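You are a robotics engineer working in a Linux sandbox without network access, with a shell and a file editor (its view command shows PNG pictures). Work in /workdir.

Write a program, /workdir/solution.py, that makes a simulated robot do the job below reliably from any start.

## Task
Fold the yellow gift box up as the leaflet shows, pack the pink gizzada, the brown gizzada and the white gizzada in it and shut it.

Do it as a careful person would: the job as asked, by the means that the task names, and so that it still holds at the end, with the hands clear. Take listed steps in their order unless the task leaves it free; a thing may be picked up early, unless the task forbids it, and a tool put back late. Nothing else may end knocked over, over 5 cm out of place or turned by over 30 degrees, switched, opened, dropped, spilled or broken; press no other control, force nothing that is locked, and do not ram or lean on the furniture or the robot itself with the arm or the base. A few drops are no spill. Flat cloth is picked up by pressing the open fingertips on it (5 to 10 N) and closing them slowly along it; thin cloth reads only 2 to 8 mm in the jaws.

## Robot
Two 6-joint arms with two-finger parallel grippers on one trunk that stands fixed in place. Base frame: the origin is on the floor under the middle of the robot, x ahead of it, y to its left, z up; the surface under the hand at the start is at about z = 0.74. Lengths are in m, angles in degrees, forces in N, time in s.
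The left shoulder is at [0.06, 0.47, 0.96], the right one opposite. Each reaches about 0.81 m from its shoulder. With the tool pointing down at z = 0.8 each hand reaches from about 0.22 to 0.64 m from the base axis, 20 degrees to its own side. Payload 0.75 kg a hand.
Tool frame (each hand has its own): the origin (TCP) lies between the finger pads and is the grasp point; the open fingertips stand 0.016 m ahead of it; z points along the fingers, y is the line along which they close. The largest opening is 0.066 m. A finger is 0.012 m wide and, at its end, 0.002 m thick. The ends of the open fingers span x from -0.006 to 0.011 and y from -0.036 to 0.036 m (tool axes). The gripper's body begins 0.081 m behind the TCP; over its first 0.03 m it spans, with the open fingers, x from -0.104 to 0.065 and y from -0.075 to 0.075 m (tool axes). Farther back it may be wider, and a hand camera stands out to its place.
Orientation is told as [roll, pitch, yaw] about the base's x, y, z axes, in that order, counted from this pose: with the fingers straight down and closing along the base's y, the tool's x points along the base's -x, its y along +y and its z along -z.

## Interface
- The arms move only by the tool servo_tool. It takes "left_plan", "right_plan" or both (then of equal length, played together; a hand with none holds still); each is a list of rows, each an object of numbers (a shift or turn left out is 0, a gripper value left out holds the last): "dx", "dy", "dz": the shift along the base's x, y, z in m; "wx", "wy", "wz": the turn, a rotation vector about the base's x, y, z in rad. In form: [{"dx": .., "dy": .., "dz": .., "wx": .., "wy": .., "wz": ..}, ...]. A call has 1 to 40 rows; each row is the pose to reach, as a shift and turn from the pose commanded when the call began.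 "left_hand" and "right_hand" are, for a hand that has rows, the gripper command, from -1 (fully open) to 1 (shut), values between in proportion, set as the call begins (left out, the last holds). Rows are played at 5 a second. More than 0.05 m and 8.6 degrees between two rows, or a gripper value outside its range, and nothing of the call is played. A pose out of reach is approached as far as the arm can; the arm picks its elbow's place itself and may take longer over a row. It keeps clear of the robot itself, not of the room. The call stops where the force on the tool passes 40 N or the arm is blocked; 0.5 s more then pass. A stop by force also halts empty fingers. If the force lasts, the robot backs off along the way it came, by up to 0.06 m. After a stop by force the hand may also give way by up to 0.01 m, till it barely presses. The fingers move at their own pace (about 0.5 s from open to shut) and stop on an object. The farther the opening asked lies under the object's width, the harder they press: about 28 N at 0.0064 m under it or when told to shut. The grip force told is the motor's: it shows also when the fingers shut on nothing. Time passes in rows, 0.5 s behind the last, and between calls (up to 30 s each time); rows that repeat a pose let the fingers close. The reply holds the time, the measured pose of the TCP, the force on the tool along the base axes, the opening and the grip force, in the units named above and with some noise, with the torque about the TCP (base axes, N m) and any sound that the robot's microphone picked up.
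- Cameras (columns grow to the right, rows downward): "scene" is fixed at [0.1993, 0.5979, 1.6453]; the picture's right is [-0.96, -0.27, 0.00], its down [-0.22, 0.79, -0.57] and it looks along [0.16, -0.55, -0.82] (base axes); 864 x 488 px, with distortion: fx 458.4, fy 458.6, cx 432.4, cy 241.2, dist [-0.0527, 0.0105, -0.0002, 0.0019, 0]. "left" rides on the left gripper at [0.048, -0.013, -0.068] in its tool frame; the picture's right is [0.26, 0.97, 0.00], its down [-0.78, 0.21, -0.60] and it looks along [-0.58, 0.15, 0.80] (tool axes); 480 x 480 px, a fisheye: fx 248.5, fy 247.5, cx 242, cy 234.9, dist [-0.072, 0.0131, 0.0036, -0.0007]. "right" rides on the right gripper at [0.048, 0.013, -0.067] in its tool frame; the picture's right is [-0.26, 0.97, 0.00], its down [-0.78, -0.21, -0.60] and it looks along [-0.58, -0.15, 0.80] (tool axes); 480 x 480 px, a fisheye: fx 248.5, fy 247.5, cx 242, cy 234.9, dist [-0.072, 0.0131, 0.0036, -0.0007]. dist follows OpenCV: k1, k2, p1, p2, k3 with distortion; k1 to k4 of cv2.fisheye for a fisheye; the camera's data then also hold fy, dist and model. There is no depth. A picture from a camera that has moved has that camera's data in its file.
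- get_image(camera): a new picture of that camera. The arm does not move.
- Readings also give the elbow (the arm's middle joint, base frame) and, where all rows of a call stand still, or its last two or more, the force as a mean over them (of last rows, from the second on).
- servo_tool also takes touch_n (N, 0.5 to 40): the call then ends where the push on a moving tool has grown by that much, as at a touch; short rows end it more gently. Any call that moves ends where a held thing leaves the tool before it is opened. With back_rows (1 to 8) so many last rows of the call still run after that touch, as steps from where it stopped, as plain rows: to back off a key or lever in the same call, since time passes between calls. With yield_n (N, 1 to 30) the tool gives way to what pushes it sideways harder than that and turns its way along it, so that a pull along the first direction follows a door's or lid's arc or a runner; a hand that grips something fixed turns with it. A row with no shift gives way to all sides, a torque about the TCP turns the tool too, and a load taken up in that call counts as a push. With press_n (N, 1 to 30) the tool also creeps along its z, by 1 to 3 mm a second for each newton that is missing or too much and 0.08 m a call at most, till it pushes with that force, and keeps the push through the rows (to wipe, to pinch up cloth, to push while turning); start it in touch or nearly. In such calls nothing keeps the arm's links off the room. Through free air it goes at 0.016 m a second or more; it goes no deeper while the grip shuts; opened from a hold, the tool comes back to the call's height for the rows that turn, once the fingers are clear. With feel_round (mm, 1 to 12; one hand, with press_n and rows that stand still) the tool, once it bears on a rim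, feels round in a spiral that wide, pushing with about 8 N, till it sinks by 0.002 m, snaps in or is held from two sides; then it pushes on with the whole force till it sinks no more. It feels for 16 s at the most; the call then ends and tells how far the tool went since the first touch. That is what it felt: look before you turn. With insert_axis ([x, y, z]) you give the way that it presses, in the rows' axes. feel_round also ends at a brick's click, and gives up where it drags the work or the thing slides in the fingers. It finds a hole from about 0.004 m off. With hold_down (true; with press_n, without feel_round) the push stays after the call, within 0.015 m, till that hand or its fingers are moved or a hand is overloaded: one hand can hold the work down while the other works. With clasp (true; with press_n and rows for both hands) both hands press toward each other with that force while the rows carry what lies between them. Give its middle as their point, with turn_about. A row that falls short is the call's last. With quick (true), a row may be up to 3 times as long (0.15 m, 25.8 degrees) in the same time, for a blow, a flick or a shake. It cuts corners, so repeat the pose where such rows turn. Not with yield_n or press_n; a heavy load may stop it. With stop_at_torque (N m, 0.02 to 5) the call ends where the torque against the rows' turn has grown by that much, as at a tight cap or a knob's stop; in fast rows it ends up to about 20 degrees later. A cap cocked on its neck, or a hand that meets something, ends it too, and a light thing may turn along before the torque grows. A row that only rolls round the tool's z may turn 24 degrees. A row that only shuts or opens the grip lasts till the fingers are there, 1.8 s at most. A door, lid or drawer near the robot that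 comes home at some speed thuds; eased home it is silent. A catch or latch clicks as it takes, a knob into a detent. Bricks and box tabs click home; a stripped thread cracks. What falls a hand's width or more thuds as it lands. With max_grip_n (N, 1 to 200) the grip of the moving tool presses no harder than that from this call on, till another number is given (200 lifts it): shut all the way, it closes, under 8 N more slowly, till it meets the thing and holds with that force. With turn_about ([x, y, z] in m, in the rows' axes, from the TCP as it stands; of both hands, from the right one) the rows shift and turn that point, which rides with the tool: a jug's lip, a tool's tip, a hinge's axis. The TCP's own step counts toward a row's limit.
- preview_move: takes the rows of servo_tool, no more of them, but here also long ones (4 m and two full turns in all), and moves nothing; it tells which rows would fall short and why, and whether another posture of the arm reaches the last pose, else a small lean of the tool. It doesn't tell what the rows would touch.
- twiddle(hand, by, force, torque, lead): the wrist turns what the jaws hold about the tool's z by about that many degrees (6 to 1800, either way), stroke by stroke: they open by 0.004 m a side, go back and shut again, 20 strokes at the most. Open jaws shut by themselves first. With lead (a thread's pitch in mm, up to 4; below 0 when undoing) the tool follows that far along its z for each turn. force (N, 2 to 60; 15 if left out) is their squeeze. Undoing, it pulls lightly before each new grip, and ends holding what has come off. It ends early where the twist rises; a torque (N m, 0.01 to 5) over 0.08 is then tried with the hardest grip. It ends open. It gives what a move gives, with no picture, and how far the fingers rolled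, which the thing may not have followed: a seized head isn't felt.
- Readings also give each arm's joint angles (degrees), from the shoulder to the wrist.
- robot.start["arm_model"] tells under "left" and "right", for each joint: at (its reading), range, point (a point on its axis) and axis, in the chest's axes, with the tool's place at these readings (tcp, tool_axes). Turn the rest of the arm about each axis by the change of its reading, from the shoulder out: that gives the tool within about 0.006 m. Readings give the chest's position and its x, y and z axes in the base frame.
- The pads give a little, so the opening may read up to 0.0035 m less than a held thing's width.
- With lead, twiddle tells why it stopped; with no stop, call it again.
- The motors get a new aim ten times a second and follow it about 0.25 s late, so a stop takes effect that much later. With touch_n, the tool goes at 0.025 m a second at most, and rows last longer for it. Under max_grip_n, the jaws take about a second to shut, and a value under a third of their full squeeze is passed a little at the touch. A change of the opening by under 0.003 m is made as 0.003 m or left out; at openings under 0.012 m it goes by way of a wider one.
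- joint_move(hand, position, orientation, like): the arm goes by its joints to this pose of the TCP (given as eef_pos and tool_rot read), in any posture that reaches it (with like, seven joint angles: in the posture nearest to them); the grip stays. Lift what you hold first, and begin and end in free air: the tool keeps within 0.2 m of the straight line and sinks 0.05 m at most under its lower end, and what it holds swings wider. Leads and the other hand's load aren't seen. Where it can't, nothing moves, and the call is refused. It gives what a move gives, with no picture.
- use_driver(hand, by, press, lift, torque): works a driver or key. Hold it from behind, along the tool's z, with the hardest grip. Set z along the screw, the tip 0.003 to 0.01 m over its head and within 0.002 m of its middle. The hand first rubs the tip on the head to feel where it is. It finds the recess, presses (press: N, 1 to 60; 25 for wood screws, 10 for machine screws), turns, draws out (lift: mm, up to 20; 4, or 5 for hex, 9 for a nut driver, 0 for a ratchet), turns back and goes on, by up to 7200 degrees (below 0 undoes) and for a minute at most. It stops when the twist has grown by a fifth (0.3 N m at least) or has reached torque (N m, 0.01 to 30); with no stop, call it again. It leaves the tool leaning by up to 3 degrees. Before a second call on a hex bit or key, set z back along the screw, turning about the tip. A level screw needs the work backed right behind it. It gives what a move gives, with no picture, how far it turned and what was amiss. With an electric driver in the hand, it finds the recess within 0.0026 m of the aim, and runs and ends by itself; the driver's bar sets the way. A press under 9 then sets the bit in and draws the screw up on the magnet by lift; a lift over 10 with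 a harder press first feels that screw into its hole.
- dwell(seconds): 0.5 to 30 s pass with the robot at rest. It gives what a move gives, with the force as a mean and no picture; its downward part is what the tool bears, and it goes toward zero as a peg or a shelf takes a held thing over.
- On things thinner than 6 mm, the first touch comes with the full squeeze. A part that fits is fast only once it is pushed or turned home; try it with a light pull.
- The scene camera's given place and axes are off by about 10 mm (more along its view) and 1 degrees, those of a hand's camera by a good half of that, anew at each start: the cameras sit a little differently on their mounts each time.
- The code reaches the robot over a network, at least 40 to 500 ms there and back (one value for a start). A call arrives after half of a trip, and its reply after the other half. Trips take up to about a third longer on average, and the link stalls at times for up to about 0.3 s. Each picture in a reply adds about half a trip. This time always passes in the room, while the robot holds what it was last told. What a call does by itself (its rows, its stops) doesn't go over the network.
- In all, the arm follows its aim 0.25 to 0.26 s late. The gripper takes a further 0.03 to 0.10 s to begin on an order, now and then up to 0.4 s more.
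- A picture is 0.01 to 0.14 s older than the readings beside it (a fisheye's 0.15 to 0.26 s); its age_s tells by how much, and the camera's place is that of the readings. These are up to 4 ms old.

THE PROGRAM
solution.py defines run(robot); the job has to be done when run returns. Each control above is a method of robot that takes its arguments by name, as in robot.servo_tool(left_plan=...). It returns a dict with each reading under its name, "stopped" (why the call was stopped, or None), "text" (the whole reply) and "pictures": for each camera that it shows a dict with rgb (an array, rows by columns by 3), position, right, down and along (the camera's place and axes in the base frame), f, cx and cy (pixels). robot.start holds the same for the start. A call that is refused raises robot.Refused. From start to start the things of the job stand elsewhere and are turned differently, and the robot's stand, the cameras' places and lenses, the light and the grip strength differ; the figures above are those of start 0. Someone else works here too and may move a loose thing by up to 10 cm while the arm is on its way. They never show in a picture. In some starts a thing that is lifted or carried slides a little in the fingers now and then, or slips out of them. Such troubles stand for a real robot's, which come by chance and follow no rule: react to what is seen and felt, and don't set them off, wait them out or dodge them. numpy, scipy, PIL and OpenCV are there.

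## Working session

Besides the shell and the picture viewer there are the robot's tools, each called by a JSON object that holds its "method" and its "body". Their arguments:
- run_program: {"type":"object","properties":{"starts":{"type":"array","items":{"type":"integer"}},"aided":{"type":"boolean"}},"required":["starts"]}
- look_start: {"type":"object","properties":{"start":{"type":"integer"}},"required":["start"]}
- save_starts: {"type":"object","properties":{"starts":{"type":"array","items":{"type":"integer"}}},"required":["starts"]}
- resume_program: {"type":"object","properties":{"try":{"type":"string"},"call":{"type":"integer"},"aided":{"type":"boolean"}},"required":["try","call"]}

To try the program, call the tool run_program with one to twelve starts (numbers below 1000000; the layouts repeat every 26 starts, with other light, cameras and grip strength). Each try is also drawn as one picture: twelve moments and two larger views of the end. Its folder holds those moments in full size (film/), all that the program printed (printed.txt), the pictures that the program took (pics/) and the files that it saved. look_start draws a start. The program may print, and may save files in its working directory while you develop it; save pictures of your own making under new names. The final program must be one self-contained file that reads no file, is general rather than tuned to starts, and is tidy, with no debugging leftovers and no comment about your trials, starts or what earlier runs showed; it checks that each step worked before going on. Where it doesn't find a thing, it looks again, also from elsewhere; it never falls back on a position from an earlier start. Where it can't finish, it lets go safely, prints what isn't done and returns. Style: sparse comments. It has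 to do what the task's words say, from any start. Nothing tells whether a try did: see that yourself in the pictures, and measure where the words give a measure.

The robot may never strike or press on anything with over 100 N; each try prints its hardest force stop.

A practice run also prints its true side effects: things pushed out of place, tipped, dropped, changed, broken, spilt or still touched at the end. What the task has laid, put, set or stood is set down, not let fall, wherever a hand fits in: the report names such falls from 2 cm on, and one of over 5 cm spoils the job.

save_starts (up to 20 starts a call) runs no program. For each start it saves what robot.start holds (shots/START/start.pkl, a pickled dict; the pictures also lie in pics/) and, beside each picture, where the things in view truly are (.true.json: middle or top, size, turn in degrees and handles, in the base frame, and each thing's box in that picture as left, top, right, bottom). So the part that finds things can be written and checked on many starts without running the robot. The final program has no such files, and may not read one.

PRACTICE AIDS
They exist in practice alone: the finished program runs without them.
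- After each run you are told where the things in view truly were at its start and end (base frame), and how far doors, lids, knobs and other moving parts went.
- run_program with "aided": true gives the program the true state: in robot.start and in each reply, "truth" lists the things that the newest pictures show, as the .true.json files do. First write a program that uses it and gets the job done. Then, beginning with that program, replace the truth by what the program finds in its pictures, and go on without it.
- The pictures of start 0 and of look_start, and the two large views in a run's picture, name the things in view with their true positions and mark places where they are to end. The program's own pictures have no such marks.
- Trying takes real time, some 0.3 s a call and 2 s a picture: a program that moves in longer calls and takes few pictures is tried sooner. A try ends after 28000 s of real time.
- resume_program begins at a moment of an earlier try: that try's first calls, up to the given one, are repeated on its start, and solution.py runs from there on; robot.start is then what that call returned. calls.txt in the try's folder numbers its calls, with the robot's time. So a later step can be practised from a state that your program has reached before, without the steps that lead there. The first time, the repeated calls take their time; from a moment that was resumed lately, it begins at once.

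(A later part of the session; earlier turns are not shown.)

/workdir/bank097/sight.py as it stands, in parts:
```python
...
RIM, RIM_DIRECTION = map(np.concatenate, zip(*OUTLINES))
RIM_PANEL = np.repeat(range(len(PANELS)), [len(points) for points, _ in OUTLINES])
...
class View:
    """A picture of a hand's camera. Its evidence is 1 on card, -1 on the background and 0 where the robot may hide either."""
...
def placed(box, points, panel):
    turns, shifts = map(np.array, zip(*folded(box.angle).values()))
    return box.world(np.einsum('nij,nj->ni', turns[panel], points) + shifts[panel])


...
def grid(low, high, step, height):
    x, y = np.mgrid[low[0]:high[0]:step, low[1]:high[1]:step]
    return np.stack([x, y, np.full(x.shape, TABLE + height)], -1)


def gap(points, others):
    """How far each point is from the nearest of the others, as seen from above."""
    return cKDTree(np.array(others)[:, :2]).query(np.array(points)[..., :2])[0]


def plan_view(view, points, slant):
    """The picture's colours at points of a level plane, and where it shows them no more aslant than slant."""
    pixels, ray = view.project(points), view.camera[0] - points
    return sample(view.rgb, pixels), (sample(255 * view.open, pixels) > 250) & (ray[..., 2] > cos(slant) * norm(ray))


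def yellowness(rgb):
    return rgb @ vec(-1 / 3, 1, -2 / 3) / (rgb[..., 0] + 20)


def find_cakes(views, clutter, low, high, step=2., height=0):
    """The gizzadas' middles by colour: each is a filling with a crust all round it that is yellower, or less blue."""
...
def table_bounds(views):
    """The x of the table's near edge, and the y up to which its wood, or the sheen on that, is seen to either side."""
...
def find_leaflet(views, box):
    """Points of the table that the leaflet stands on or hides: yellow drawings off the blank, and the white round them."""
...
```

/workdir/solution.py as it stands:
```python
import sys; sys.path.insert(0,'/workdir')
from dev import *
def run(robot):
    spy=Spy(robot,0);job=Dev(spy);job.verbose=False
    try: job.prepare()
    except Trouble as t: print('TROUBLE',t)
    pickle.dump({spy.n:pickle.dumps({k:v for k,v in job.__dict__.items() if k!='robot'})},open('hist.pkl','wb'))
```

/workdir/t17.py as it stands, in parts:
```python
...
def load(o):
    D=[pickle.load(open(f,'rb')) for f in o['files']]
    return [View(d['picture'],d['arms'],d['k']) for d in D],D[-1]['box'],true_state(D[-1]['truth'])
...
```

{"method": "run_program", "body": {"starts": [87]}}

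```text
start 87: the program ran to its end; ended at 163 s after 106 calls; force stops 0; side effects: none; picture: runs/098_start87/film.png
truly, at the start (base frame, m): yellow gift box middle [0.39, 0.009, 0.741], turned -93.0 degrees; pink gizzada middle [0.375, 0.29, 0.749], turned -70.0 degrees; yellow gift box inside top [0.394, 0.009, 0.743], turned -93.0 degrees; brown gizzada middle [0.549, 0.278, 0.749], turned -145.0 degrees; white gizzada middle [0.43, -0.284, 0.749], turned -139.0 degrees; yellow gift box right front ear middle [0.309, -0.114, 0.741], turned to -0.0 degrees (shut 90.0, open 0.0); yellow gift box right outer wall middle [0.383, -0.123, 0.741], turned to -0.0 degrees (shut 90.0, open 0.0); yellow gift box right wall top middle [0.382, -0.151, 0.741], turned to 0.0 degrees (shut 90.0, open 0.0); yellow gift box right inner wall middle [0.38, -0.177, 0.741], turned to 0.0 degrees (shut 90.0, open 0.0); yellow gift box front wall middle [0.315, 0.013, 0.741], turned to 0.0 degrees (shut 90.0, open 0.0); yellow gift box right back ear middle [0.457, -0.122, 0.741], turned to 0.0 degrees (shut 90.0, open 0.0); yellow gift box back wall middle [0.466, 0.005, 0.741], turned to -0.0 degrees (shut 90.0, open 0.0); yellow gift box left inner wall middle [0.4, 0.195, 0.741], turned to 0.0 degrees (shut 90.0, open 0.0); yellow gift box left wall top middle [0.399, 0.169, 0.741], turned to 0.0 degrees (shut 90.0, open 0.0); yellow gift box left front ear middle [0.323, 0.14, 0.741], turned to -0.0 degrees (shut 90.0, open 0.0); yellow gift box left outer wall middle [0.397, 0.141, 0.741], turned to -0.0 degrees (shut 90.0, open 0.0)
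truly, at the end (base frame, m): yellow gift box middle [0.39, 0.009, 0.741], turned -93.0 degrees; pink gizzada middle [0.375, 0.29, 0.749], turned -70.0 degrees; yellow gift box inside top [0.394, 0.009, 0.743], turned -93.0 degrees; brown gizzada middle [0.549, 0.278, 0.749], turned -145.0 degrees; white gizzada middle [0.43, -0.284, 0.749], turned -139.0 degrees; yellow gift box left inner wall middle [0.4, 0.195, 0.741], turned to 0.0 degrees (shut 90.0, open 0.0); yellow gift box right inner wall middle [0.38, -0.177, 0.741], turned to 0.0 degrees (shut 90.0, open 0.0); yellow gift box left wall top middle [0.399, 0.169, 0.741], turned to 0.0 degrees (shut 90.0, open 0.0); yellow gift box right wall top middle [0.382, -0.151, 0.741], turned to 0.0 degrees (shut 90.0, open 0.0); yellow gift box left front ear middle [0.323, 0.14, 0.741], turned to -0.0 degrees (shut 90.0, open 0.0); yellow gift box left outer wall middle [0.397, 0.141, 0.741], turned to -0.0 degrees (shut 90.0, open 0.0); yellow gift box right outer wall middle [0.383, -0.123, 0.741], turned to -0.0 degrees (shut 90.0, open 0.0); yellow gift box right front ear middle [0.309, -0.114, 0.741], turned to -0.0 degrees (shut 90.0, open 0.0); yellow gift box right back ear middle [0.457, -0.122, 0.741], turned to 0.0 degrees (shut 90.0, open 0.0); yellow gift box left back ear middle [0.471, 0.132, 0.741], turned to 0.0 degrees (shut 90.0, open 0.0); yellow gift box right lid wing middle [0.534, -0.113, 0.741], turned to 0.0 degrees (shut 90.0, open 0.0)
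truly, parts that move: yellow gift box right front ear turns from 90 (shut) to 0 (open) degrees: -0 at the start, -0 to -0 on the way, -0 at the end; yellow gift box right outer wall turns from 90 (shut) to 0 (open) degrees: -0 at the start, -0 to -0 on the way, -0 at the end; yellow gift box right wall top turns from 90 (shut) to 0 (open) degrees: 0 at the start, 0 to 0 on the way, 0 at the end; yellow gift box right inner wall turns from 90 (shut) to 0 (open) degrees: 0 at the start, 0 to 0 on the way, 0 at the end; yellow gift box front wall turns from 90 (shut) to 0 (open) degrees: 0 at the start, 0 to 0 on the way, 0 at the end; yellow gift box right back ear turns from 90 (shut) to 0 (open) degrees: 0 at the start, 0 to 0 on the way, 0 at the end; yellow gift box back wall turns from 90 (shut) to 0 (open) degrees: -0 at the start, -0 to -0 on the way, -0 at the end; yellow gift box left inner wall turns from 90 (shut) to 0 (open) degrees: 0 at the start, 0 to 0 on the way, 0 at the end
   misfits [1.2 0.8 2.  1.8 1.9 1.4 1.3 1.4 1.5 0.8 1.4 1.1 1.  1.3 1.  1.  1.5 1.2 0.6 0.9 1.6 1.8 0.5 1.  0.5 0.8 0.9 1.2] [array([ 1.1, -0.1, -0. , -0.8, -1.2,  0.1, -0.5, -0.1,  0.2,  0.8, -1.3, -5.8,  0.2, -0.1,  0. ]), array([ 0.1,  0.2, -0. , -1.9,  2. , -1.6,  0.5,  0.1, -0.3, -0.7, -2. , -1. ,  0. , -0.4, -0.1])]
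   cake pink 0.099 [376.  284.  755.5] [224. 139. 171.] -0.21 next 0.0
   cake white 0.044 [ 426.  -288.   755.5] [221. 234. 237.] 0.01 next 0.007
   cake brown 0.042 [550.  270.  755.5] [184. 130.  97.] 0.02 next 0.015
   table 228.0 -556.0 556.0 leaflet [ 592. -200.] [856. 296.]
```

```bash
cd /workdir && cp banked097.py solution.py && tail -3 runs/097_start87/calls.txt && grep -c . runs/098_start87/calls.txt && ls runs/098_start87/ | tr '\n' ' ' && echo && ls runs/098_start87/pics/*.png | xargs -n1 basename | tr '\n' ' ' && echo && ls runs/097_start87/pics/*.png | xargs -n1 basename | tr '\n' ' '; for r in 097 098; do cat runs/${r}_start87/pics/121_right.json; echo; done
```

```text
128 193.0 s servo_tool
129 193.2 s get_image
130 193.3 s get_image
106
calls.txt film film.png hist.pkl pics printed.txt solution.py view005.pkl view006.pkl view010.pkl view013.pkl view016.pkl view019.pkl view022.pkl view025.pkl view028.pkl view031.pkl view034.pkl view037.pkl view041.pkl view045.pkl view048.pkl view051.pkl view056.pkl view059.pkl view062.pkl view065.pkl view068.pkl view071.pkl view074.pkl view077.pkl view080.pkl view083.pkl view087.pkl view091.pkl view094.pkl view097.pkl view101.pkl view102.pkl view105.pkl view106.pkl 
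000_left.png 000_right.png 000_scene.png 006_left.png 007_right.png 012_left.png 015_left.png 019_left.png 022_left.png 026_left.png 029_left.png 033_left.png 036_left.png 040_left.png 043_left.png 048_left.png 053_left.png 057_left.png 060_left.png 066_right.png 070_right.png 073_right.png 077_right.png 080_right.png 084_right.png 088_right.png 091_right.png 095_right.png 098_right.png 103_right.png 108_right.png 112_right.png 115_right.png 120_left.png 121_right.png 124_left.png 125_right.png 
000_left.png 000_right.png 000_scene.png 006_left.png 007_right.png 012_left.png 015_left.png 019_left.png 022_left.png 026_left.png 029_left.png 033_left.png 036_left.png 040_left.png 043_left.png 048_left.png 053_left.png 057_left.png 060_left.png 066_right.png 070_right.png 073_right.png 077_right.png 080_right.png 084_right.png 088_right.png 091_right.png 095_right.png 098_right.png 103_right.png 108_right.png 112_right.png 115_right.png 120_left.png 121_right.png 124_left.png 125_right.png 129_left.png 130_right.png 133_left.png 134_right.png 138_left.png 139_right.png 142_left.png 143_right.png 147_left.png 148_right.png 151_left.png 152_right.png {"position": [0.4803, -0.3381, 1.0673], "right": [-0.2546, -0.9525, -0.167], "down": [-0.9543, 0.2196, 0.2025], "along": [-0.1562, 0.2109, -0.965], "f": 248.5, "cx": 242.0, "cy": 234.9, "fy": 247.5, "dist": [-0.072, 0.0131, 0.0036, -0.0007], "model": "fisheye", "age_s": 0.187}
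{"position": [0.4798, -0.3386, 1.0671], "right": [-0.2584, -0.9513, -0.1679], "down": [-0.9528, 0.2224, 0.2064], "along": [-0.159, 0.2133, -0.9639], "f": 248.5, "cx": 242.0, "cy": 234.9, "fy": 247.5, "dist": [-0.072, 0.0131, 0.0036, -0.0007], "model": "fisheye", "age_s": 0.193}
```

```bash
cd /workdir && cat > t30.py <<'E'
import glob,json
from dev import *
import sight
J=pickle.loads(list(pickle.load(open('runs/098_start87/hist.pkl','rb')).values())[0])
D=[pickle.load(open(f,'rb')) for f in sorted(glob.glob('runs/098_start87/view*.pkl'))]
for run in ('098','097'):
    P=[f for f in sorted(glob.glob(f'runs/{run}_start87/pics/*.png')) if '000_' not in f]
    views=[]
    for x,f in zip(D,P):
        for k in NAME: x['arms'][k].errors=J['arm'][k].errors
        p=dict(x['picture'],rgb=cv2.imread(f)[...,::-1])
        views.append(View(p,x['arms'],x['k']))
    views=views[2:]
    L=find_leaflet(views[:-4],J['box']);b=table_bounds(views)
    print(run,len(views),b,L.min(0),L.max(0),len(L),gap(vec(430,-284),L))
    find_cakes(views,np.vstack([L,placed(J['box'],RIM,RIM_PANEL)[:,:2]]),(b[0]+18,b[1]),(780,b[2]))
    points = grid((120, -560), (600, 560), 4., 0)
    votes = np.zeros((3, *points.shape[:2]));col=np.zeros(points.shape)
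    for view in views:
        rgb, seen = plan_view(view, points, 55)
        red, green, blue = np.moveaxis(rgb, 2, 0)
        card, sheen = yellowness(rgb) > .14, (blue > 120) & (green < .48 * red + .5 * blue)
        wood = (red > 70) & (green < .8 * red) & ~card
        votes += np.array([np.ones_like(seen), wood, wood | sheen | card]) * seen;col+=rgb*seen[...,None]
    im=np.vstack([col[...,::-1]/(votes[0][...,None]+1e-6)]+[np.dstack([255*v/(votes[0]+1e-6)]*3) for v in votes[1:]])
    cv2.imwrite(f'm{run}.png',cv2.resize(im.astype(np.uint8),None,fx=2,fy=2))
cv2.imwrite('m.png',np.hstack([cv2.imread(f'm{r}.png') for r in('098','097')]))
E
python3 t30.py
```

```text
098 32 (np.float64(232.0), np.float64(-556.0), np.float64(556.0)) [ 592. -192.] [856. 296.] 1512 208.96889720721597
   cake pink 0.099 [376.  284.  755.5] [224. 139. 171.] -0.21 next 0.0
   cake white 0.044 [ 426.  -288.   755.5] [221. 234. 237.] 0.01 next 0.007
   cake brown 0.042 [550.  270.  755.5] [184. 130.  97.] 0.02 next 0.015
097 32 (np.float64(232.0), np.float64(-256.0), np.float64(556.0)) [ 600. -192.] [856. 296.] 1514 212.46176126540982
   cake pink 0.098 [376.  286.  755.5] [222. 136. 167.] -0.21 next 0.0
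   cake brown 0.041 [552.  270.  755.5] [181. 126.  91.] 0.02 next 0.013
```

View /workdir/m.png

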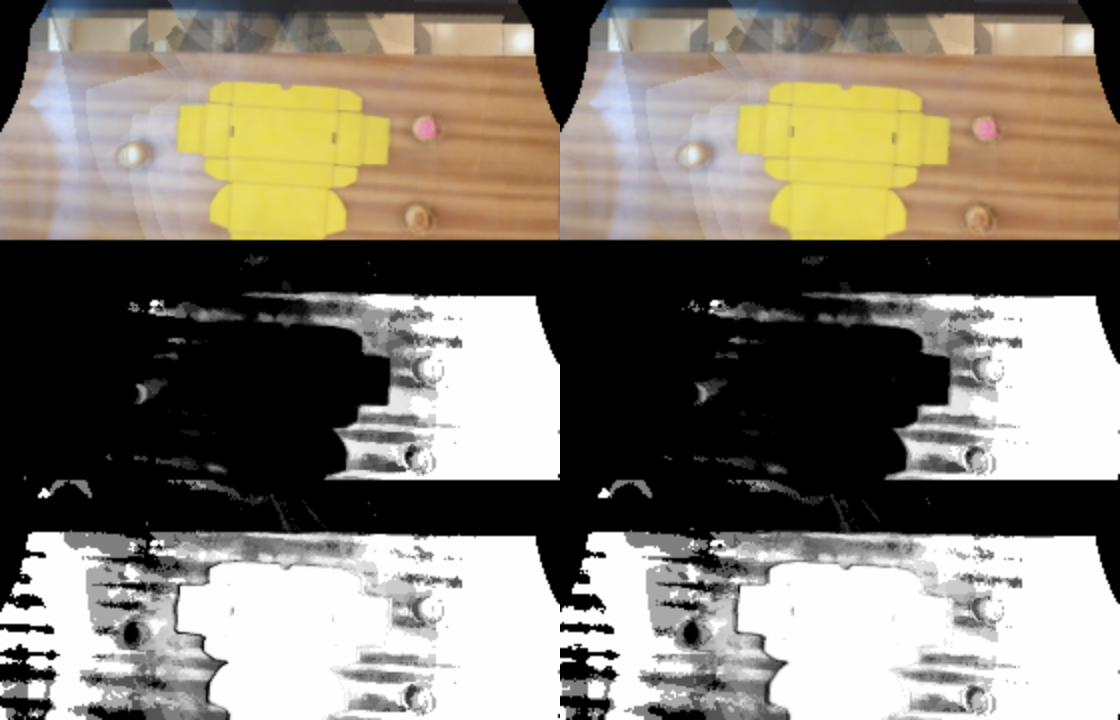

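```bash
cd /workdir && cat > t31.py <<'E'
import glob,os,io,contextlib
from dev import *
from multiprocessing import Pool
def load(d):
    hist=pickle.load(open(f'{d}/hist.pkl','rb'));J=pickle.loads(hist[min(hist)])
    D=[pickle.load(open(f,'rb')) for f in sorted(glob.glob(f'{d}/view*.pkl')) if 8<int(f[-7:-4])<=min(hist)]
    views=[]
    for x in D:
        for k in NAME: x['arms'][k].errors=J['arm'][k].errors
        views.append(View(x['picture'],x['arms'],x['k']))
    return J,views
def one(d):
    try: J,views=load(d)
    except Exception as e: return None
    if len(views)<25: return None
    points = grid((120, -560), (600, 560), 4., 0)
    S=[plan_view(v,points,55) for v in views]
    pickle.dump((S,[v.k for v in views],J['box'].place,J.get('cakes')),open(f'plans/{d[5:]}.pkl','wb'))
    return d[5:],len(views),[float(x) for x in table_bounds(views)]
if __name__=='__main__':
    os.makedirs('plans',exist_ok=True)
    ds=[d for d in sorted(glob.glob('runs/*')) if int(d[5:8])>=60 and os.path.exists(d+'/view010.pkl') or d.endswith('098_start87')]
    with Pool(2) as p:
        for r in p.map(one,ds):
            if r: print(r)
E
time python3 t31.py; nproc; df -h . | tail -1
```

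```text
('063_start22', 32, [172.0, -560.0, 524.0])
('067_start1', 32, [176.0, -560.0, 468.0])
('067_start11', 32, [176.0, -560.0, 468.0])
('067_start15', 32, [276.0, -560.0, 464.0])
('067_start8', 32, [180.0, -556.0, 416.0])
('070_start0', 32, [176.0, -548.0, 556.0])
('070_start1', 32, [176.0, -560.0, 468.0])
('070_start11', 32, [176.0, -560.0, 464.0])
('070_start12', 32, [276.0, -560.0, 460.0])
('070_start15', 32, [276.0, -560.0, 460.0])
('070_start24', 32, [180.0, -532.0, 460.0])
('070_start7', 32, [236.0, -560.0, 512.0])
('070_start8', 32, [180.0, -556.0, 416.0])
('073_start12', 32, [276.0, -560.0, 460.0])
('073_start17', 32, [232.0, -548.0, 556.0])
('073_start21', 32, [148.0, -556.0, 464.0])
('073_start23', 32, [276.0, -560.0, 556.0])
('073_start24', 32, [180.0, -536.0, 460.0])
('073_start3', 32, [164.0, -560.0, 516.0])
('080_start42', 32, [232.0, -552.0, 556.0])
('080_start44', 32, [228.0, -532.0, 508.0])
('098_start87', 32, [232.0, -556.0, 556.0])
2
/dev/vda        252G  6.2G   75G   8% /
real	0m4.224s
user	0m6.445s
sys	0m0.816s
```

```bash
cd /workdir && cat > t32.py <<'E'
import glob
from dev import *
ims=[]
for f in sorted(glob.glob('plans/*.pkl')):
    if any(s in f for s in('067','070_start12','070_start24')): continue
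    S,ks,place,cakes=pickle.load(open(f,'rb'))
    n=sum(s for _,s in S)+1e-6
    col=sum(r*s[...,None] for r,s in S)/n[...,None]
    im=cv2.resize(col[...,::-1].astype(np.uint8),None,fx=1.3,fy=1.3)
    cv2.putText(im,f[6:-4],(5,150),0,.5,(0,255,0),1);ims.append(im)
while len(ims)%4: ims.append(ims[0]*0)
cv2.imwrite('m.png',np.vstack([np.hstack(ims[i:i+4]) for i in range(0,len(ims),4)]))
E
python3 t32.py; grep -h "gizzada middle" -o runs/0[6-9]*/printed.txt | head -0; python3 - <<'E'
import glob,json
ys=[]
for f in sorted(glob.glob('/workdir/shots/*/pics/*scene*.true.json')):
    t=json.load(open(f));t=t['things'] if isinstance(t,dict) else t
    print(f.split('/')[3],[[round(1000*c) for c in x['centre'][:2]] for x in t if x['name'].endswith('gizzada')],end='; ')
E
```

```text
0 [[270, 390], [457, 226], [477, -293]]; 1 [[456, 298], [228, 328], [378, -366]]; 10 [[297, 216], [457, 236], [403, -350]]; 11 [[531, 242], [409, 201], [338, -379]]; 12 [[340, 317], [634, 149], [480, -264]]; 13 [[406, 350], [225, 300], [375, -305]]; 14 [[252, 244], [356, 319], [271, -307]]; 15 [[655, 154], [461, 248], [579, -298]]; 16 [[465, 203], [505, 320], [356, -292]]; 17 [[330, 270], [517, 205], [560, -279]]; 18 [[303, 284], [395, 292], [316, -309]]; 19 [[401, 431], [241, 310], [468, -283]]; 2 [[241, 223], [341, 295], [343, -370]]; 20 [[317, 225], [581, 227], [373, -283]]; 21 [[375, 251], [685, 206], [511, -288]]; 22 [[285, 345], [434, 212], [420, -290]]; 23 [[361, 208], [569, 221], [436, -290]]; 24 [[345, 239], [264, 272], [346, -430]]; 25 [[439, 229], [518, 304], [382, -343]]; 3 [[363, 236], [268, 201], [316, -367]]; 4 [[406, 279], [523, 225], [294, -312]]; 5 [[639, 155], [510, 246], [548, -268]]; 6 [[292, 211], [357, 322], [425, -347]]; 7 [[449, 201], [469, 308], [408, -299]]; 8 [[278, 245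], [441, 219], [411, -407]]; 9 [[375, 290], [549, 278], [430, -284]]; 
```

View /workdir/m.png

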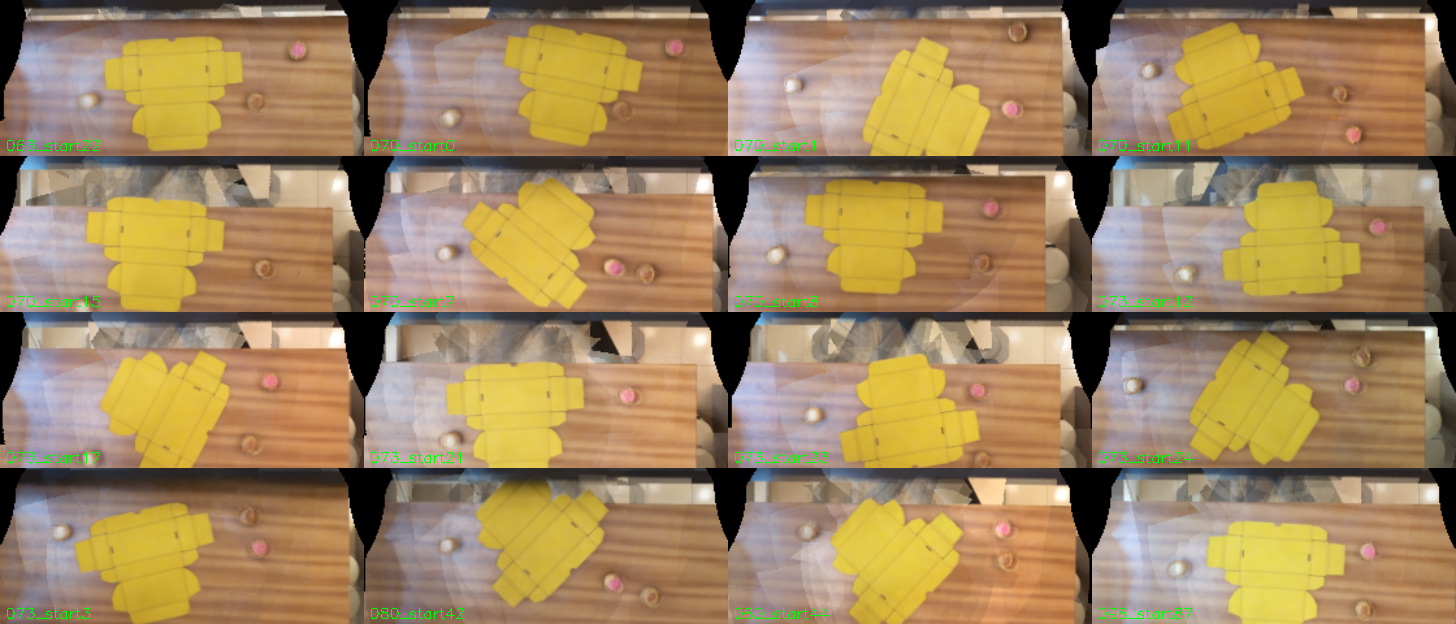

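```bash
cd /workdir && cat > t33.py <<'E'
import glob
from dev import *
import matplotlib
E
python3 -c "import matplotlib" 2>&1; cat > t33.py <<'E'
import glob
from dev import *
points = grid((120, -560), (600, 560), 4., 0)
def share(S,cast=(1,1,1)):
    votes = np.zeros((2, *points.shape[:2]))
    for rgb,seen in S:
        rgb=rgb*np.float32(cast)
        red, green, blue = np.moveaxis(rgb, 2, 0)
        card, sheen = yellowness(rgb) > .14, (blue > 120) & (green < .48 * red + .5 * blue)
        wood = (red > 70) & (green < .8 * red) & ~card
        votes += np.array([np.ones_like(seen), wood | sheen | card]) * seen
    return votes
ims=[]
for f in sorted(glob.glob('plans/*.pkl')):
    if any(s in f for s in('067','070_start12','070_start24')): continue
    S,ks,place,cakes=pickle.load(open(f,'rb'))
    v=share(S)
    s=v[1]/(v[0]+1e-6)
    im=cv2.resize(np.dstack([255*s]*3).astype(np.uint8),None,fx=1.3,fy=1.3)
    cv2.putText(im,f[6:-4],(5,150),0,.5,(0,155,0),1);ims.append(im)
    # colour samples
    n=sum(s for _,s in S)+1e-6
    col=sum(r*s[...,None] for r,s in S)/n[...,None]
    print(f[6:-4],*[np.median(col[50:110,a:a+8].reshape(-1,3),0).round().astype(int) for a in(20,45,70,215,235,260,272)])
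cv2.imwrite('m.png',np.vstack([np.hstack(ims[i:i+4]) for i in range(0,len(ims),4)]))
E
python3 t33.py
```

```text
Traceback (most recent call last):
  File "<string>", line 1, in <module>
    import matplotlib
ModuleNotFoundError: No module named 'matplotlib'
063_start22 [157 139 147] [167 148 159] [167 148 150] [174 131  94] [178 136  94] [176 134  91] [91 76 63]
070_start0 [157 125 109] [168 140 134] [168 141 129] [154 107  71] [152 105  65] [148 104  64] [144 100  61]
070_start1 [200 187 200] [198 173 164] [203 178 170] [187 135  99] [184 135  93] [140 122 103] [48 36 28]
070_start11 [171 153 155] [181 159 156] [203 167  58] [176 122  79] [177 122  73] [137 115  86] [73 59 45]
070_start15 [181 166 174] [185 170 179] [188 162 141] [174 124  81] [175 125  79] [133 112  85] [66 52 41]
070_start7 [183 167 176] [197 174 179] [194 170 165] [182 133  94] [187 136  94] [194 143  98] [83 70 63]
070_start8 [186 169 172] [173 143 132] [175 144 108] [171 120  80] [176 122  78] [81 65 51] [74 58 45]
073_start12 [178 178 198] [176 153 144] [178 160 154] [162 119  81] [149 108  69] [96 82 64] [51 41 32]
073_start17 [169 162 184] [182 168 184] [197 178 183] [197 133  88] [207 143  90] [204 141  87] [81 61 46]
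073_start21 [193 186 196] [205 191 189] [199 175 105] [206 154 105] [210 156 102] [152 125  98] [87 71 61]
073_start23 [183 179 205] [184 166 173] [181 159 159] [192 139  91] [193 139  87] [138 110  82] [79 60 45]
073_start24 [175 162 163] [170 160 167] [168 148 133] [157 126  85] [164 131  85] [127 118  93] [69 64 53]
073_start3 [149 134 139] [162 150 155] [170 146  87] [172 122  80] [181 131  81] [182 131  79] [94 77 58]
080_start42 [127 102  87] [150 128 121] [165 146 149] [165 124  87] [165 122  83] [166 126  86] [164 126  87]
080_start44 [166 149 151] [172 147 143] [202 180 170] [205 139  88] [208 143  85] [192 132  79] [60 44 29]
098_start87 [185 169 162] [185 178 185] [191 183 182] [179 135  99] [185 139  95] [180 135  89] [172 127  87]
```

View /workdir/m.png

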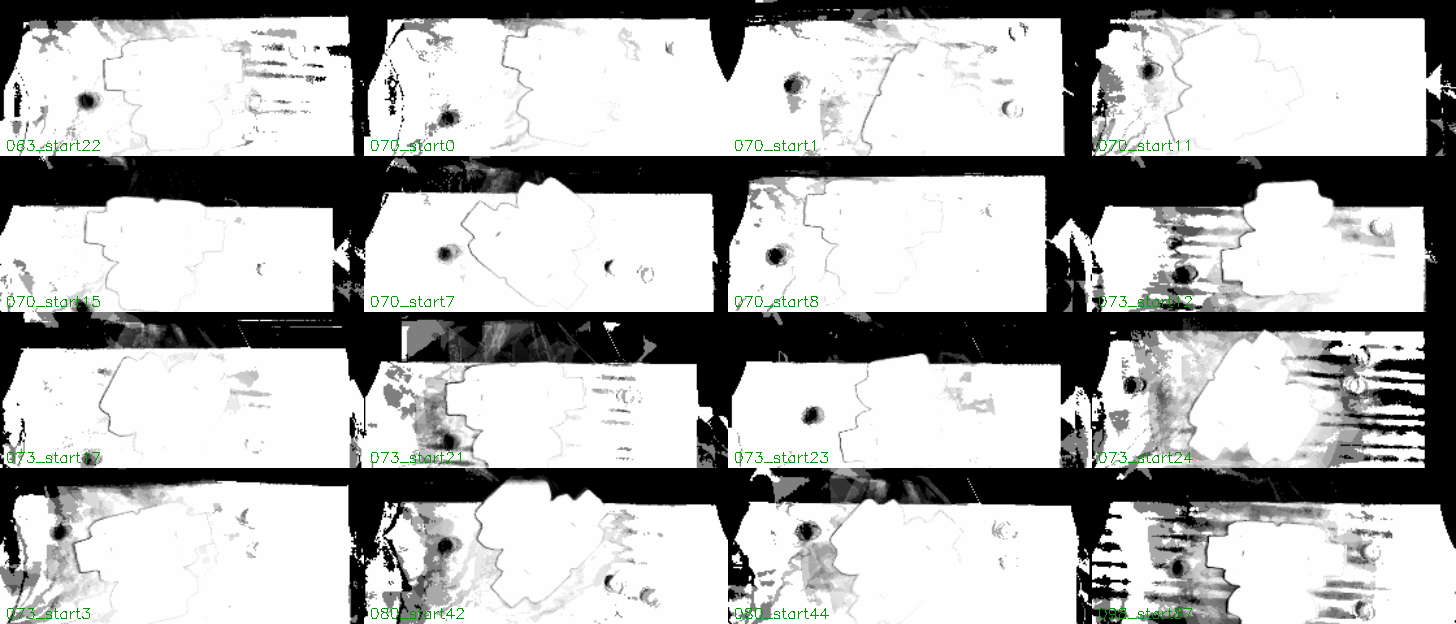

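```bash
cd /workdir && cat > t34.py <<'E'
import glob,sys
from dev import *
points = grid((120, -560), (600, 560), 4., 0)
def old(S):
    votes = np.zeros((3, *points.shape[:2]))
    for rgb,seen in S:
        red, green, blue = np.moveaxis(rgb, 2, 0)
        card, sheen = yellowness(rgb) > .14, (blue > 120) & (green < .48 * red + .5 * blue)
        wood = (red > 70) & (green < .8 * red) & ~card
        votes += np.array([np.ones_like(seen), wood, wood | sheen | card]) * seen
    wood, top = (cv2.morphologyEx((v > .4 * votes[0]).astype(np.uint8), cv2.MORPH_OPEN, np.ones((7, 7))) for v in votes[1:])
    x, y = points[wood.sum(1) > 25, 0, 0], points[0, top.sum(0) > 25, 1]
    if not len(x) or not len(y): return 0,0,0
    y = max(np.split(y, np.flatnonzero(np.diff(y) > 40) + 1), key=len)
    return x.min(), y.min(), y.max()
def stretch(gain):
    run=np.r_[0,gain.cumsum()]
    end=(run-np.minimum.accumulate(run)).argmax()
    return slice(run[:end+1].argmin(),end)
def new(S,t=.3):
    votes = np.zeros((2, *points.shape[:2]))
    for rgb,seen in S:
        red, green, blue = np.moveaxis(rgb, 2, 0)
        wood, sheen = (red > 70) & (green < .8 * red), (blue > 120) & (green < .48 * red + .5 * blue)
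        votes += np.array([np.ones_like(seen), wood | sheen]) * (seen & (yellowness(rgb) < .14))
    gain = (votes[1] - t * votes[0]) / np.maximum(votes[0], 1)
    rows=stretch(gain.sum(1));cols=stretch(gain[rows].sum(0))
    top=points[rows,cols]
    if not top.size: return 0,0,0
    return top[0,0,0],top[0,0,1],top[0,-1,1]
def newer(S,t=.3):
    rgb=np.array([r for r,_ in S]);seen=np.array([s for _,s in S])
    red, green, blue = np.moveaxis(rgb, 3, 0)
    bare=seen&(yellowness(rgb)<.14)&(red>70)
    ratio=np.percentile((green/(red+1))[bare&(blue<.65*red)&(abs(points[...,1])<400)&(points[...,0]>320)],50)
    return ratio
if __name__=='__main__':
  for f in sorted(glob.glob('plans/*.pkl')):
    if any(s in f for s in('067','070_start12','070_start24')): continue
    S,ks,place,cakes=pickle.load(open(f,'rb'))
    for fn in (old,new):
        print(f[6:-4].ljust(12),fn.__name__,' | '.join(' '.join(f'{v:4.0f}' for v in fn([(r*np.float32(c),s) for r,s in S])) for c in ((1,1,1),(1,1.025,1),(1,.975,1),(.97,1,1.03),(1.03,1,.97),(.8,.8,.8))))
E
python3 t34.py
```

```text
063_start22  old  172 -560  524 |  172 -560  520 |  172 -560  524 |  172 -560  516 |  172 -560  524 |  172 -560  524
063_start22  new  176 -560  524 |  176 -560  520 |  172 -560  524 |  176 -560  520 |  176 -560  524 |  176 -560  524
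070_start0   old  176 -548  556 |  176 -540  556 |  176 -548  556 |  176 -540  556 |  176 -548  556 |  176 -548  556
070_start0   new  176 -560  556 |  176 -560  556 |  176 -560  556 |  180 -560  556 |  176 -560  556 |  176 -560  556
070_start1   old  176 -560  468 |  176 -544  468 |  176 -560  472 |  176 -560  468 |  172 -560  472 |  176 -560  468
070_start1   new  176 -560  468 |  176 -560  468 |  152 -560  472 |  176 -560  468 |  176 -560  468 |  176 -560  468
070_start11  old  176 -560  464 |  176 -532  464 |  176 -560  468 |  176 -560  464 |  176 -560  512 |  176 -520  464
070_start11  new  176 -560  464 |  176 -528  464 |  176 -560  556 |  176 -560  464 |  176 -560  556 |  176 -532  464
070_start15  old  276 -560  460 |  276 -540  460 |  276 -560  512 |  280 -560  460 |  276 -560  556 |  276 -540  460
070_start15  new  276 -560  464 |  276 -560  460 |  276 -560  512 |  276 -560  460 |  276 -560  512 |  276 -556  464
070_start7   old  236 -560  512 |  236 -552  512 |  236 -560  524 |  236 -556  512 |  236 -560  520 |  236 -544  512
070_start7   new  232 -560  512 |  236 -560  512 |  160 -560  524 |  232 -560  512 |  232 -560  516 |  236 -560  512
070_start8   old  180 -556  416 |  180 -556  412 |  180 -556  416 |  180 -560  412 |  180 -556  416 |  180 -544  416
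070_start8   new  184 -560  416 |  184 -560  416 |  180 -560  556 |  184 -560  412 |  180 -560  556 |  184 -552  416
073_start12  old  276 -560  460 |  276 -204  460 |  276 -560  464 |  276 -248  460 |  276 -560  464 |  276 -256  460
073_start12  new  276 -560  460 |  276 -532  460 |  276 -560  464 |  276 -560  460 |  276 -560  464 |  276 -548  460
073_start17  old  232 -548  556 |  232 -524  556 |  232 -548  556 |  232 -548  556 |  228 -548  556 |  232 -504  532
073_start17  new  232 -556  556 |  232 -544  556 |  152 -560  556 |  232 -548  556 |  232 -560  556 |  232 -512  540
073_start21  old  148 -556  464 |  148 -292  460 |  144 -556  508 |  148 -556  460 |  144 -556  508 |  148 -556  464
073_start21  new  276 -560  464 |  280 -472  460 |  152 -560  508 |  276 -560  460 |  276 -560  508 |  276 -560  464
073_start23  old  276 -560  556 |  280 -548  460 |  276 -560  556 |  280 -548  460 |  276 -560  556 |  276 -560  504
073_start23  new  276 -560  556 |  276 -560  556 |  276 -560  556 |  276 -552  460 |  276 -560  556 |  276 -560  504
073_start24  old  180 -536  460 |  180 -532  252 |  176 -560  460 |  180 -536  248 |  176 -560  460 |  180 -520  460
073_start24  new  180 -560  460 |  180 -536  456 |  180 -560  460 |  180 -552  456 |  180 -560  460 |  180 -524  460
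073_start3   old  164 -560  516 |  164 -560  512 |  164 -560  516 |  168 -560  512 |  164 -560  516 |  176 -560  516
073_start3   new  168 -560  516 |  172 -560  512 |  168 -560  552 |  172 -560  512 |  168 -560  556 |  180 -560  516
080_start42  old  232 -552  556 |  232 -292  556 |  228 -556  556 |  232 -536  556 |  228 -556  556 |  232 -384  556
080_start42  new  228 -556  556 |  232 -548  556 |  228 -560  556 |  228 -544  556 |  228 -560  556 |  228 -556  556
080_start44  old  228 -532  508 |  228 -516  508 |  144 -560  528 |  232 -528  508 |  144 -544  532 |  228 -528  508
080_start44  new  228 -548  512 |  228 -520  512 |  228 -560  548 |  228 -540  512 |  228 -560  548 |  232 -512  508
098_start87  old  232 -556  556 |  232 -156  556 |  228 -560  556 |  232 -504  556 |  228 -556  556 |  232 -268  556
098_start87  new  228 -560  556 |  232   52  556 |  224 -560  556 |  228 -560  556 |  224 -560  556 |  228 -500  556
```

```bash
cd /workdir && cat > t35.py <<'E'
from t34 import *
for f in sorted(glob.glob('plans/*.pkl')):
    if any(s in f for s in('067','070_start12','070_start24')): continue
    S,ks,place,cakes=pickle.load(open(f,'rb'))
    o=f[6:-4].ljust(12)
    for k in NAME:
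        rgb=np.array([r for (r,_),kk in zip(S,ks) if kk==k]);seen=np.array([s for (_,s),kk in zip(S,ks) if kk==k])
        card=seen&(yellowness(rgb)>.2)
        c=np.median(rgb[card],0)
        w=seen&(yellowness(rgb)<.1)&(points[...,1]>150)&(points[...,1]<400)&(points[...,0]>300)&(rgb[...,0]>70)
        m=np.median(rgb[w],0)
        o+=f' | {NAME[k]} card {c.round()} {np.median(rgb[card][:,1]/rgb[card][:,0]):.3f} wood {m.round()} {m[1]/m[0]:.3f} rel {m[1]/m[0]/(c[1]/c[0]):.3f}'
    print(o)
E
python3 t35.py
```

```text
063_start22  | left card [205. 182.  66.] 0.888 wood [171. 130.  92.] 0.758 rel 0.853 | right card [217. 183.  63.] 0.848 wood [179. 128.  85.] 0.714 rel 0.843
070_start0   | left card [196. 166.  54.] 0.845 wood [145. 101.  65.] 0.697 rel 0.827 | right card [210. 176.  57.] 0.838 wood [161. 111.  69.] 0.685 rel 0.818
070_start1   | left card [213. 182.  68.] 0.854 wood [176. 129.  91.] 0.732 rel 0.857 | right card [234. 205.  85.] 0.876 wood [191. 141. 100.] 0.738 rel 0.842
070_start11  | left card [219. 179.  56.] 0.815 wood [173. 119.  77.] 0.691 rel 0.845 | right card [194. 160.  50.] 0.821 wood [147.  98.  59.] 0.669 rel 0.813
070_start15  | left card [216. 183.  62.] 0.850 wood [172. 124.  82.] 0.720 rel 0.848 | right card [226. 193.  65.] 0.855 wood [181. 130.  83.] 0.721 rel 0.843
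070_start7   | left card [221. 185.  69.] 0.838 wood [176. 128.  91.] 0.725 rel 0.866 | right card [228. 193.  73.] 0.842 wood [185. 132.  90.] 0.714 rel 0.847
070_start8   | left card [204. 169.  55.] 0.827 wood [168. 117.  79.] 0.700 rel 0.845 | right card [209. 175.  55.] 0.832 wood [171. 118.  72.] 0.692 rel 0.829
073_start12  | left card [184. 161.  55.] 0.872 wood [145. 106.  71.] 0.729 rel 0.836 | right card [216. 196.  69.] 0.906 wood [171. 130.  85.] 0.760 rel 0.841
073_start17  | left card [230. 185.  59.] 0.800 wood [196. 133.  86.] 0.678 rel 0.847 | right card [221. 194.  69.] 0.879 wood [188. 139.  92.] 0.739 rel 0.840
073_start21  | left card [238. 207.  85.] 0.871 wood [206. 154. 106.] 0.748 rel 0.858 | right card [224. 201.  86.] 0.898 wood [181. 135.  90.] 0.743 rel 0.828
073_start23  | left card [220. 184.  60.] 0.838 wood [187. 133.  88.] 0.711 rel 0.849 | right card [226. 193.  62.] 0.853 wood [184. 133.  84.] 0.725 rel 0.849
073_start24  | left card [193. 179.  60.] 0.929 wood [152. 121.  86.] 0.795 rel 0.856 | right card [205. 175.  55.] 0.855 wood [157. 111.  68.] 0.708 rel 0.827
073_start3   | left card [207. 176.  55.] 0.848 wood [170. 122.  81.] 0.721 rel 0.847 | right card [205. 174.  55.] 0.849 wood [189. 133.  83.] 0.701 rel 0.826
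080_start42  | left card [214. 187.  71.] 0.877 wood [166. 125.  90.] 0.752 rel 0.858 | right card [190. 161.  58.] 0.849 wood [153. 111.  76.] 0.724 rel 0.853
080_start44  | left card [255. 226.  78.] 0.886 wood [213. 148.  94.] 0.695 rel 0.784 | right card [200. 171.  61.] 0.856 wood [164. 113.  67.] 0.687 rel 0.804
098_start87  | left card [237. 214.  90.] 0.908 wood [185. 141. 101.] 0.759 rel 0.838 | right card [221. 214.  93.] 0.966 wood [175. 141. 101.] 0.808 rel 0.836
```

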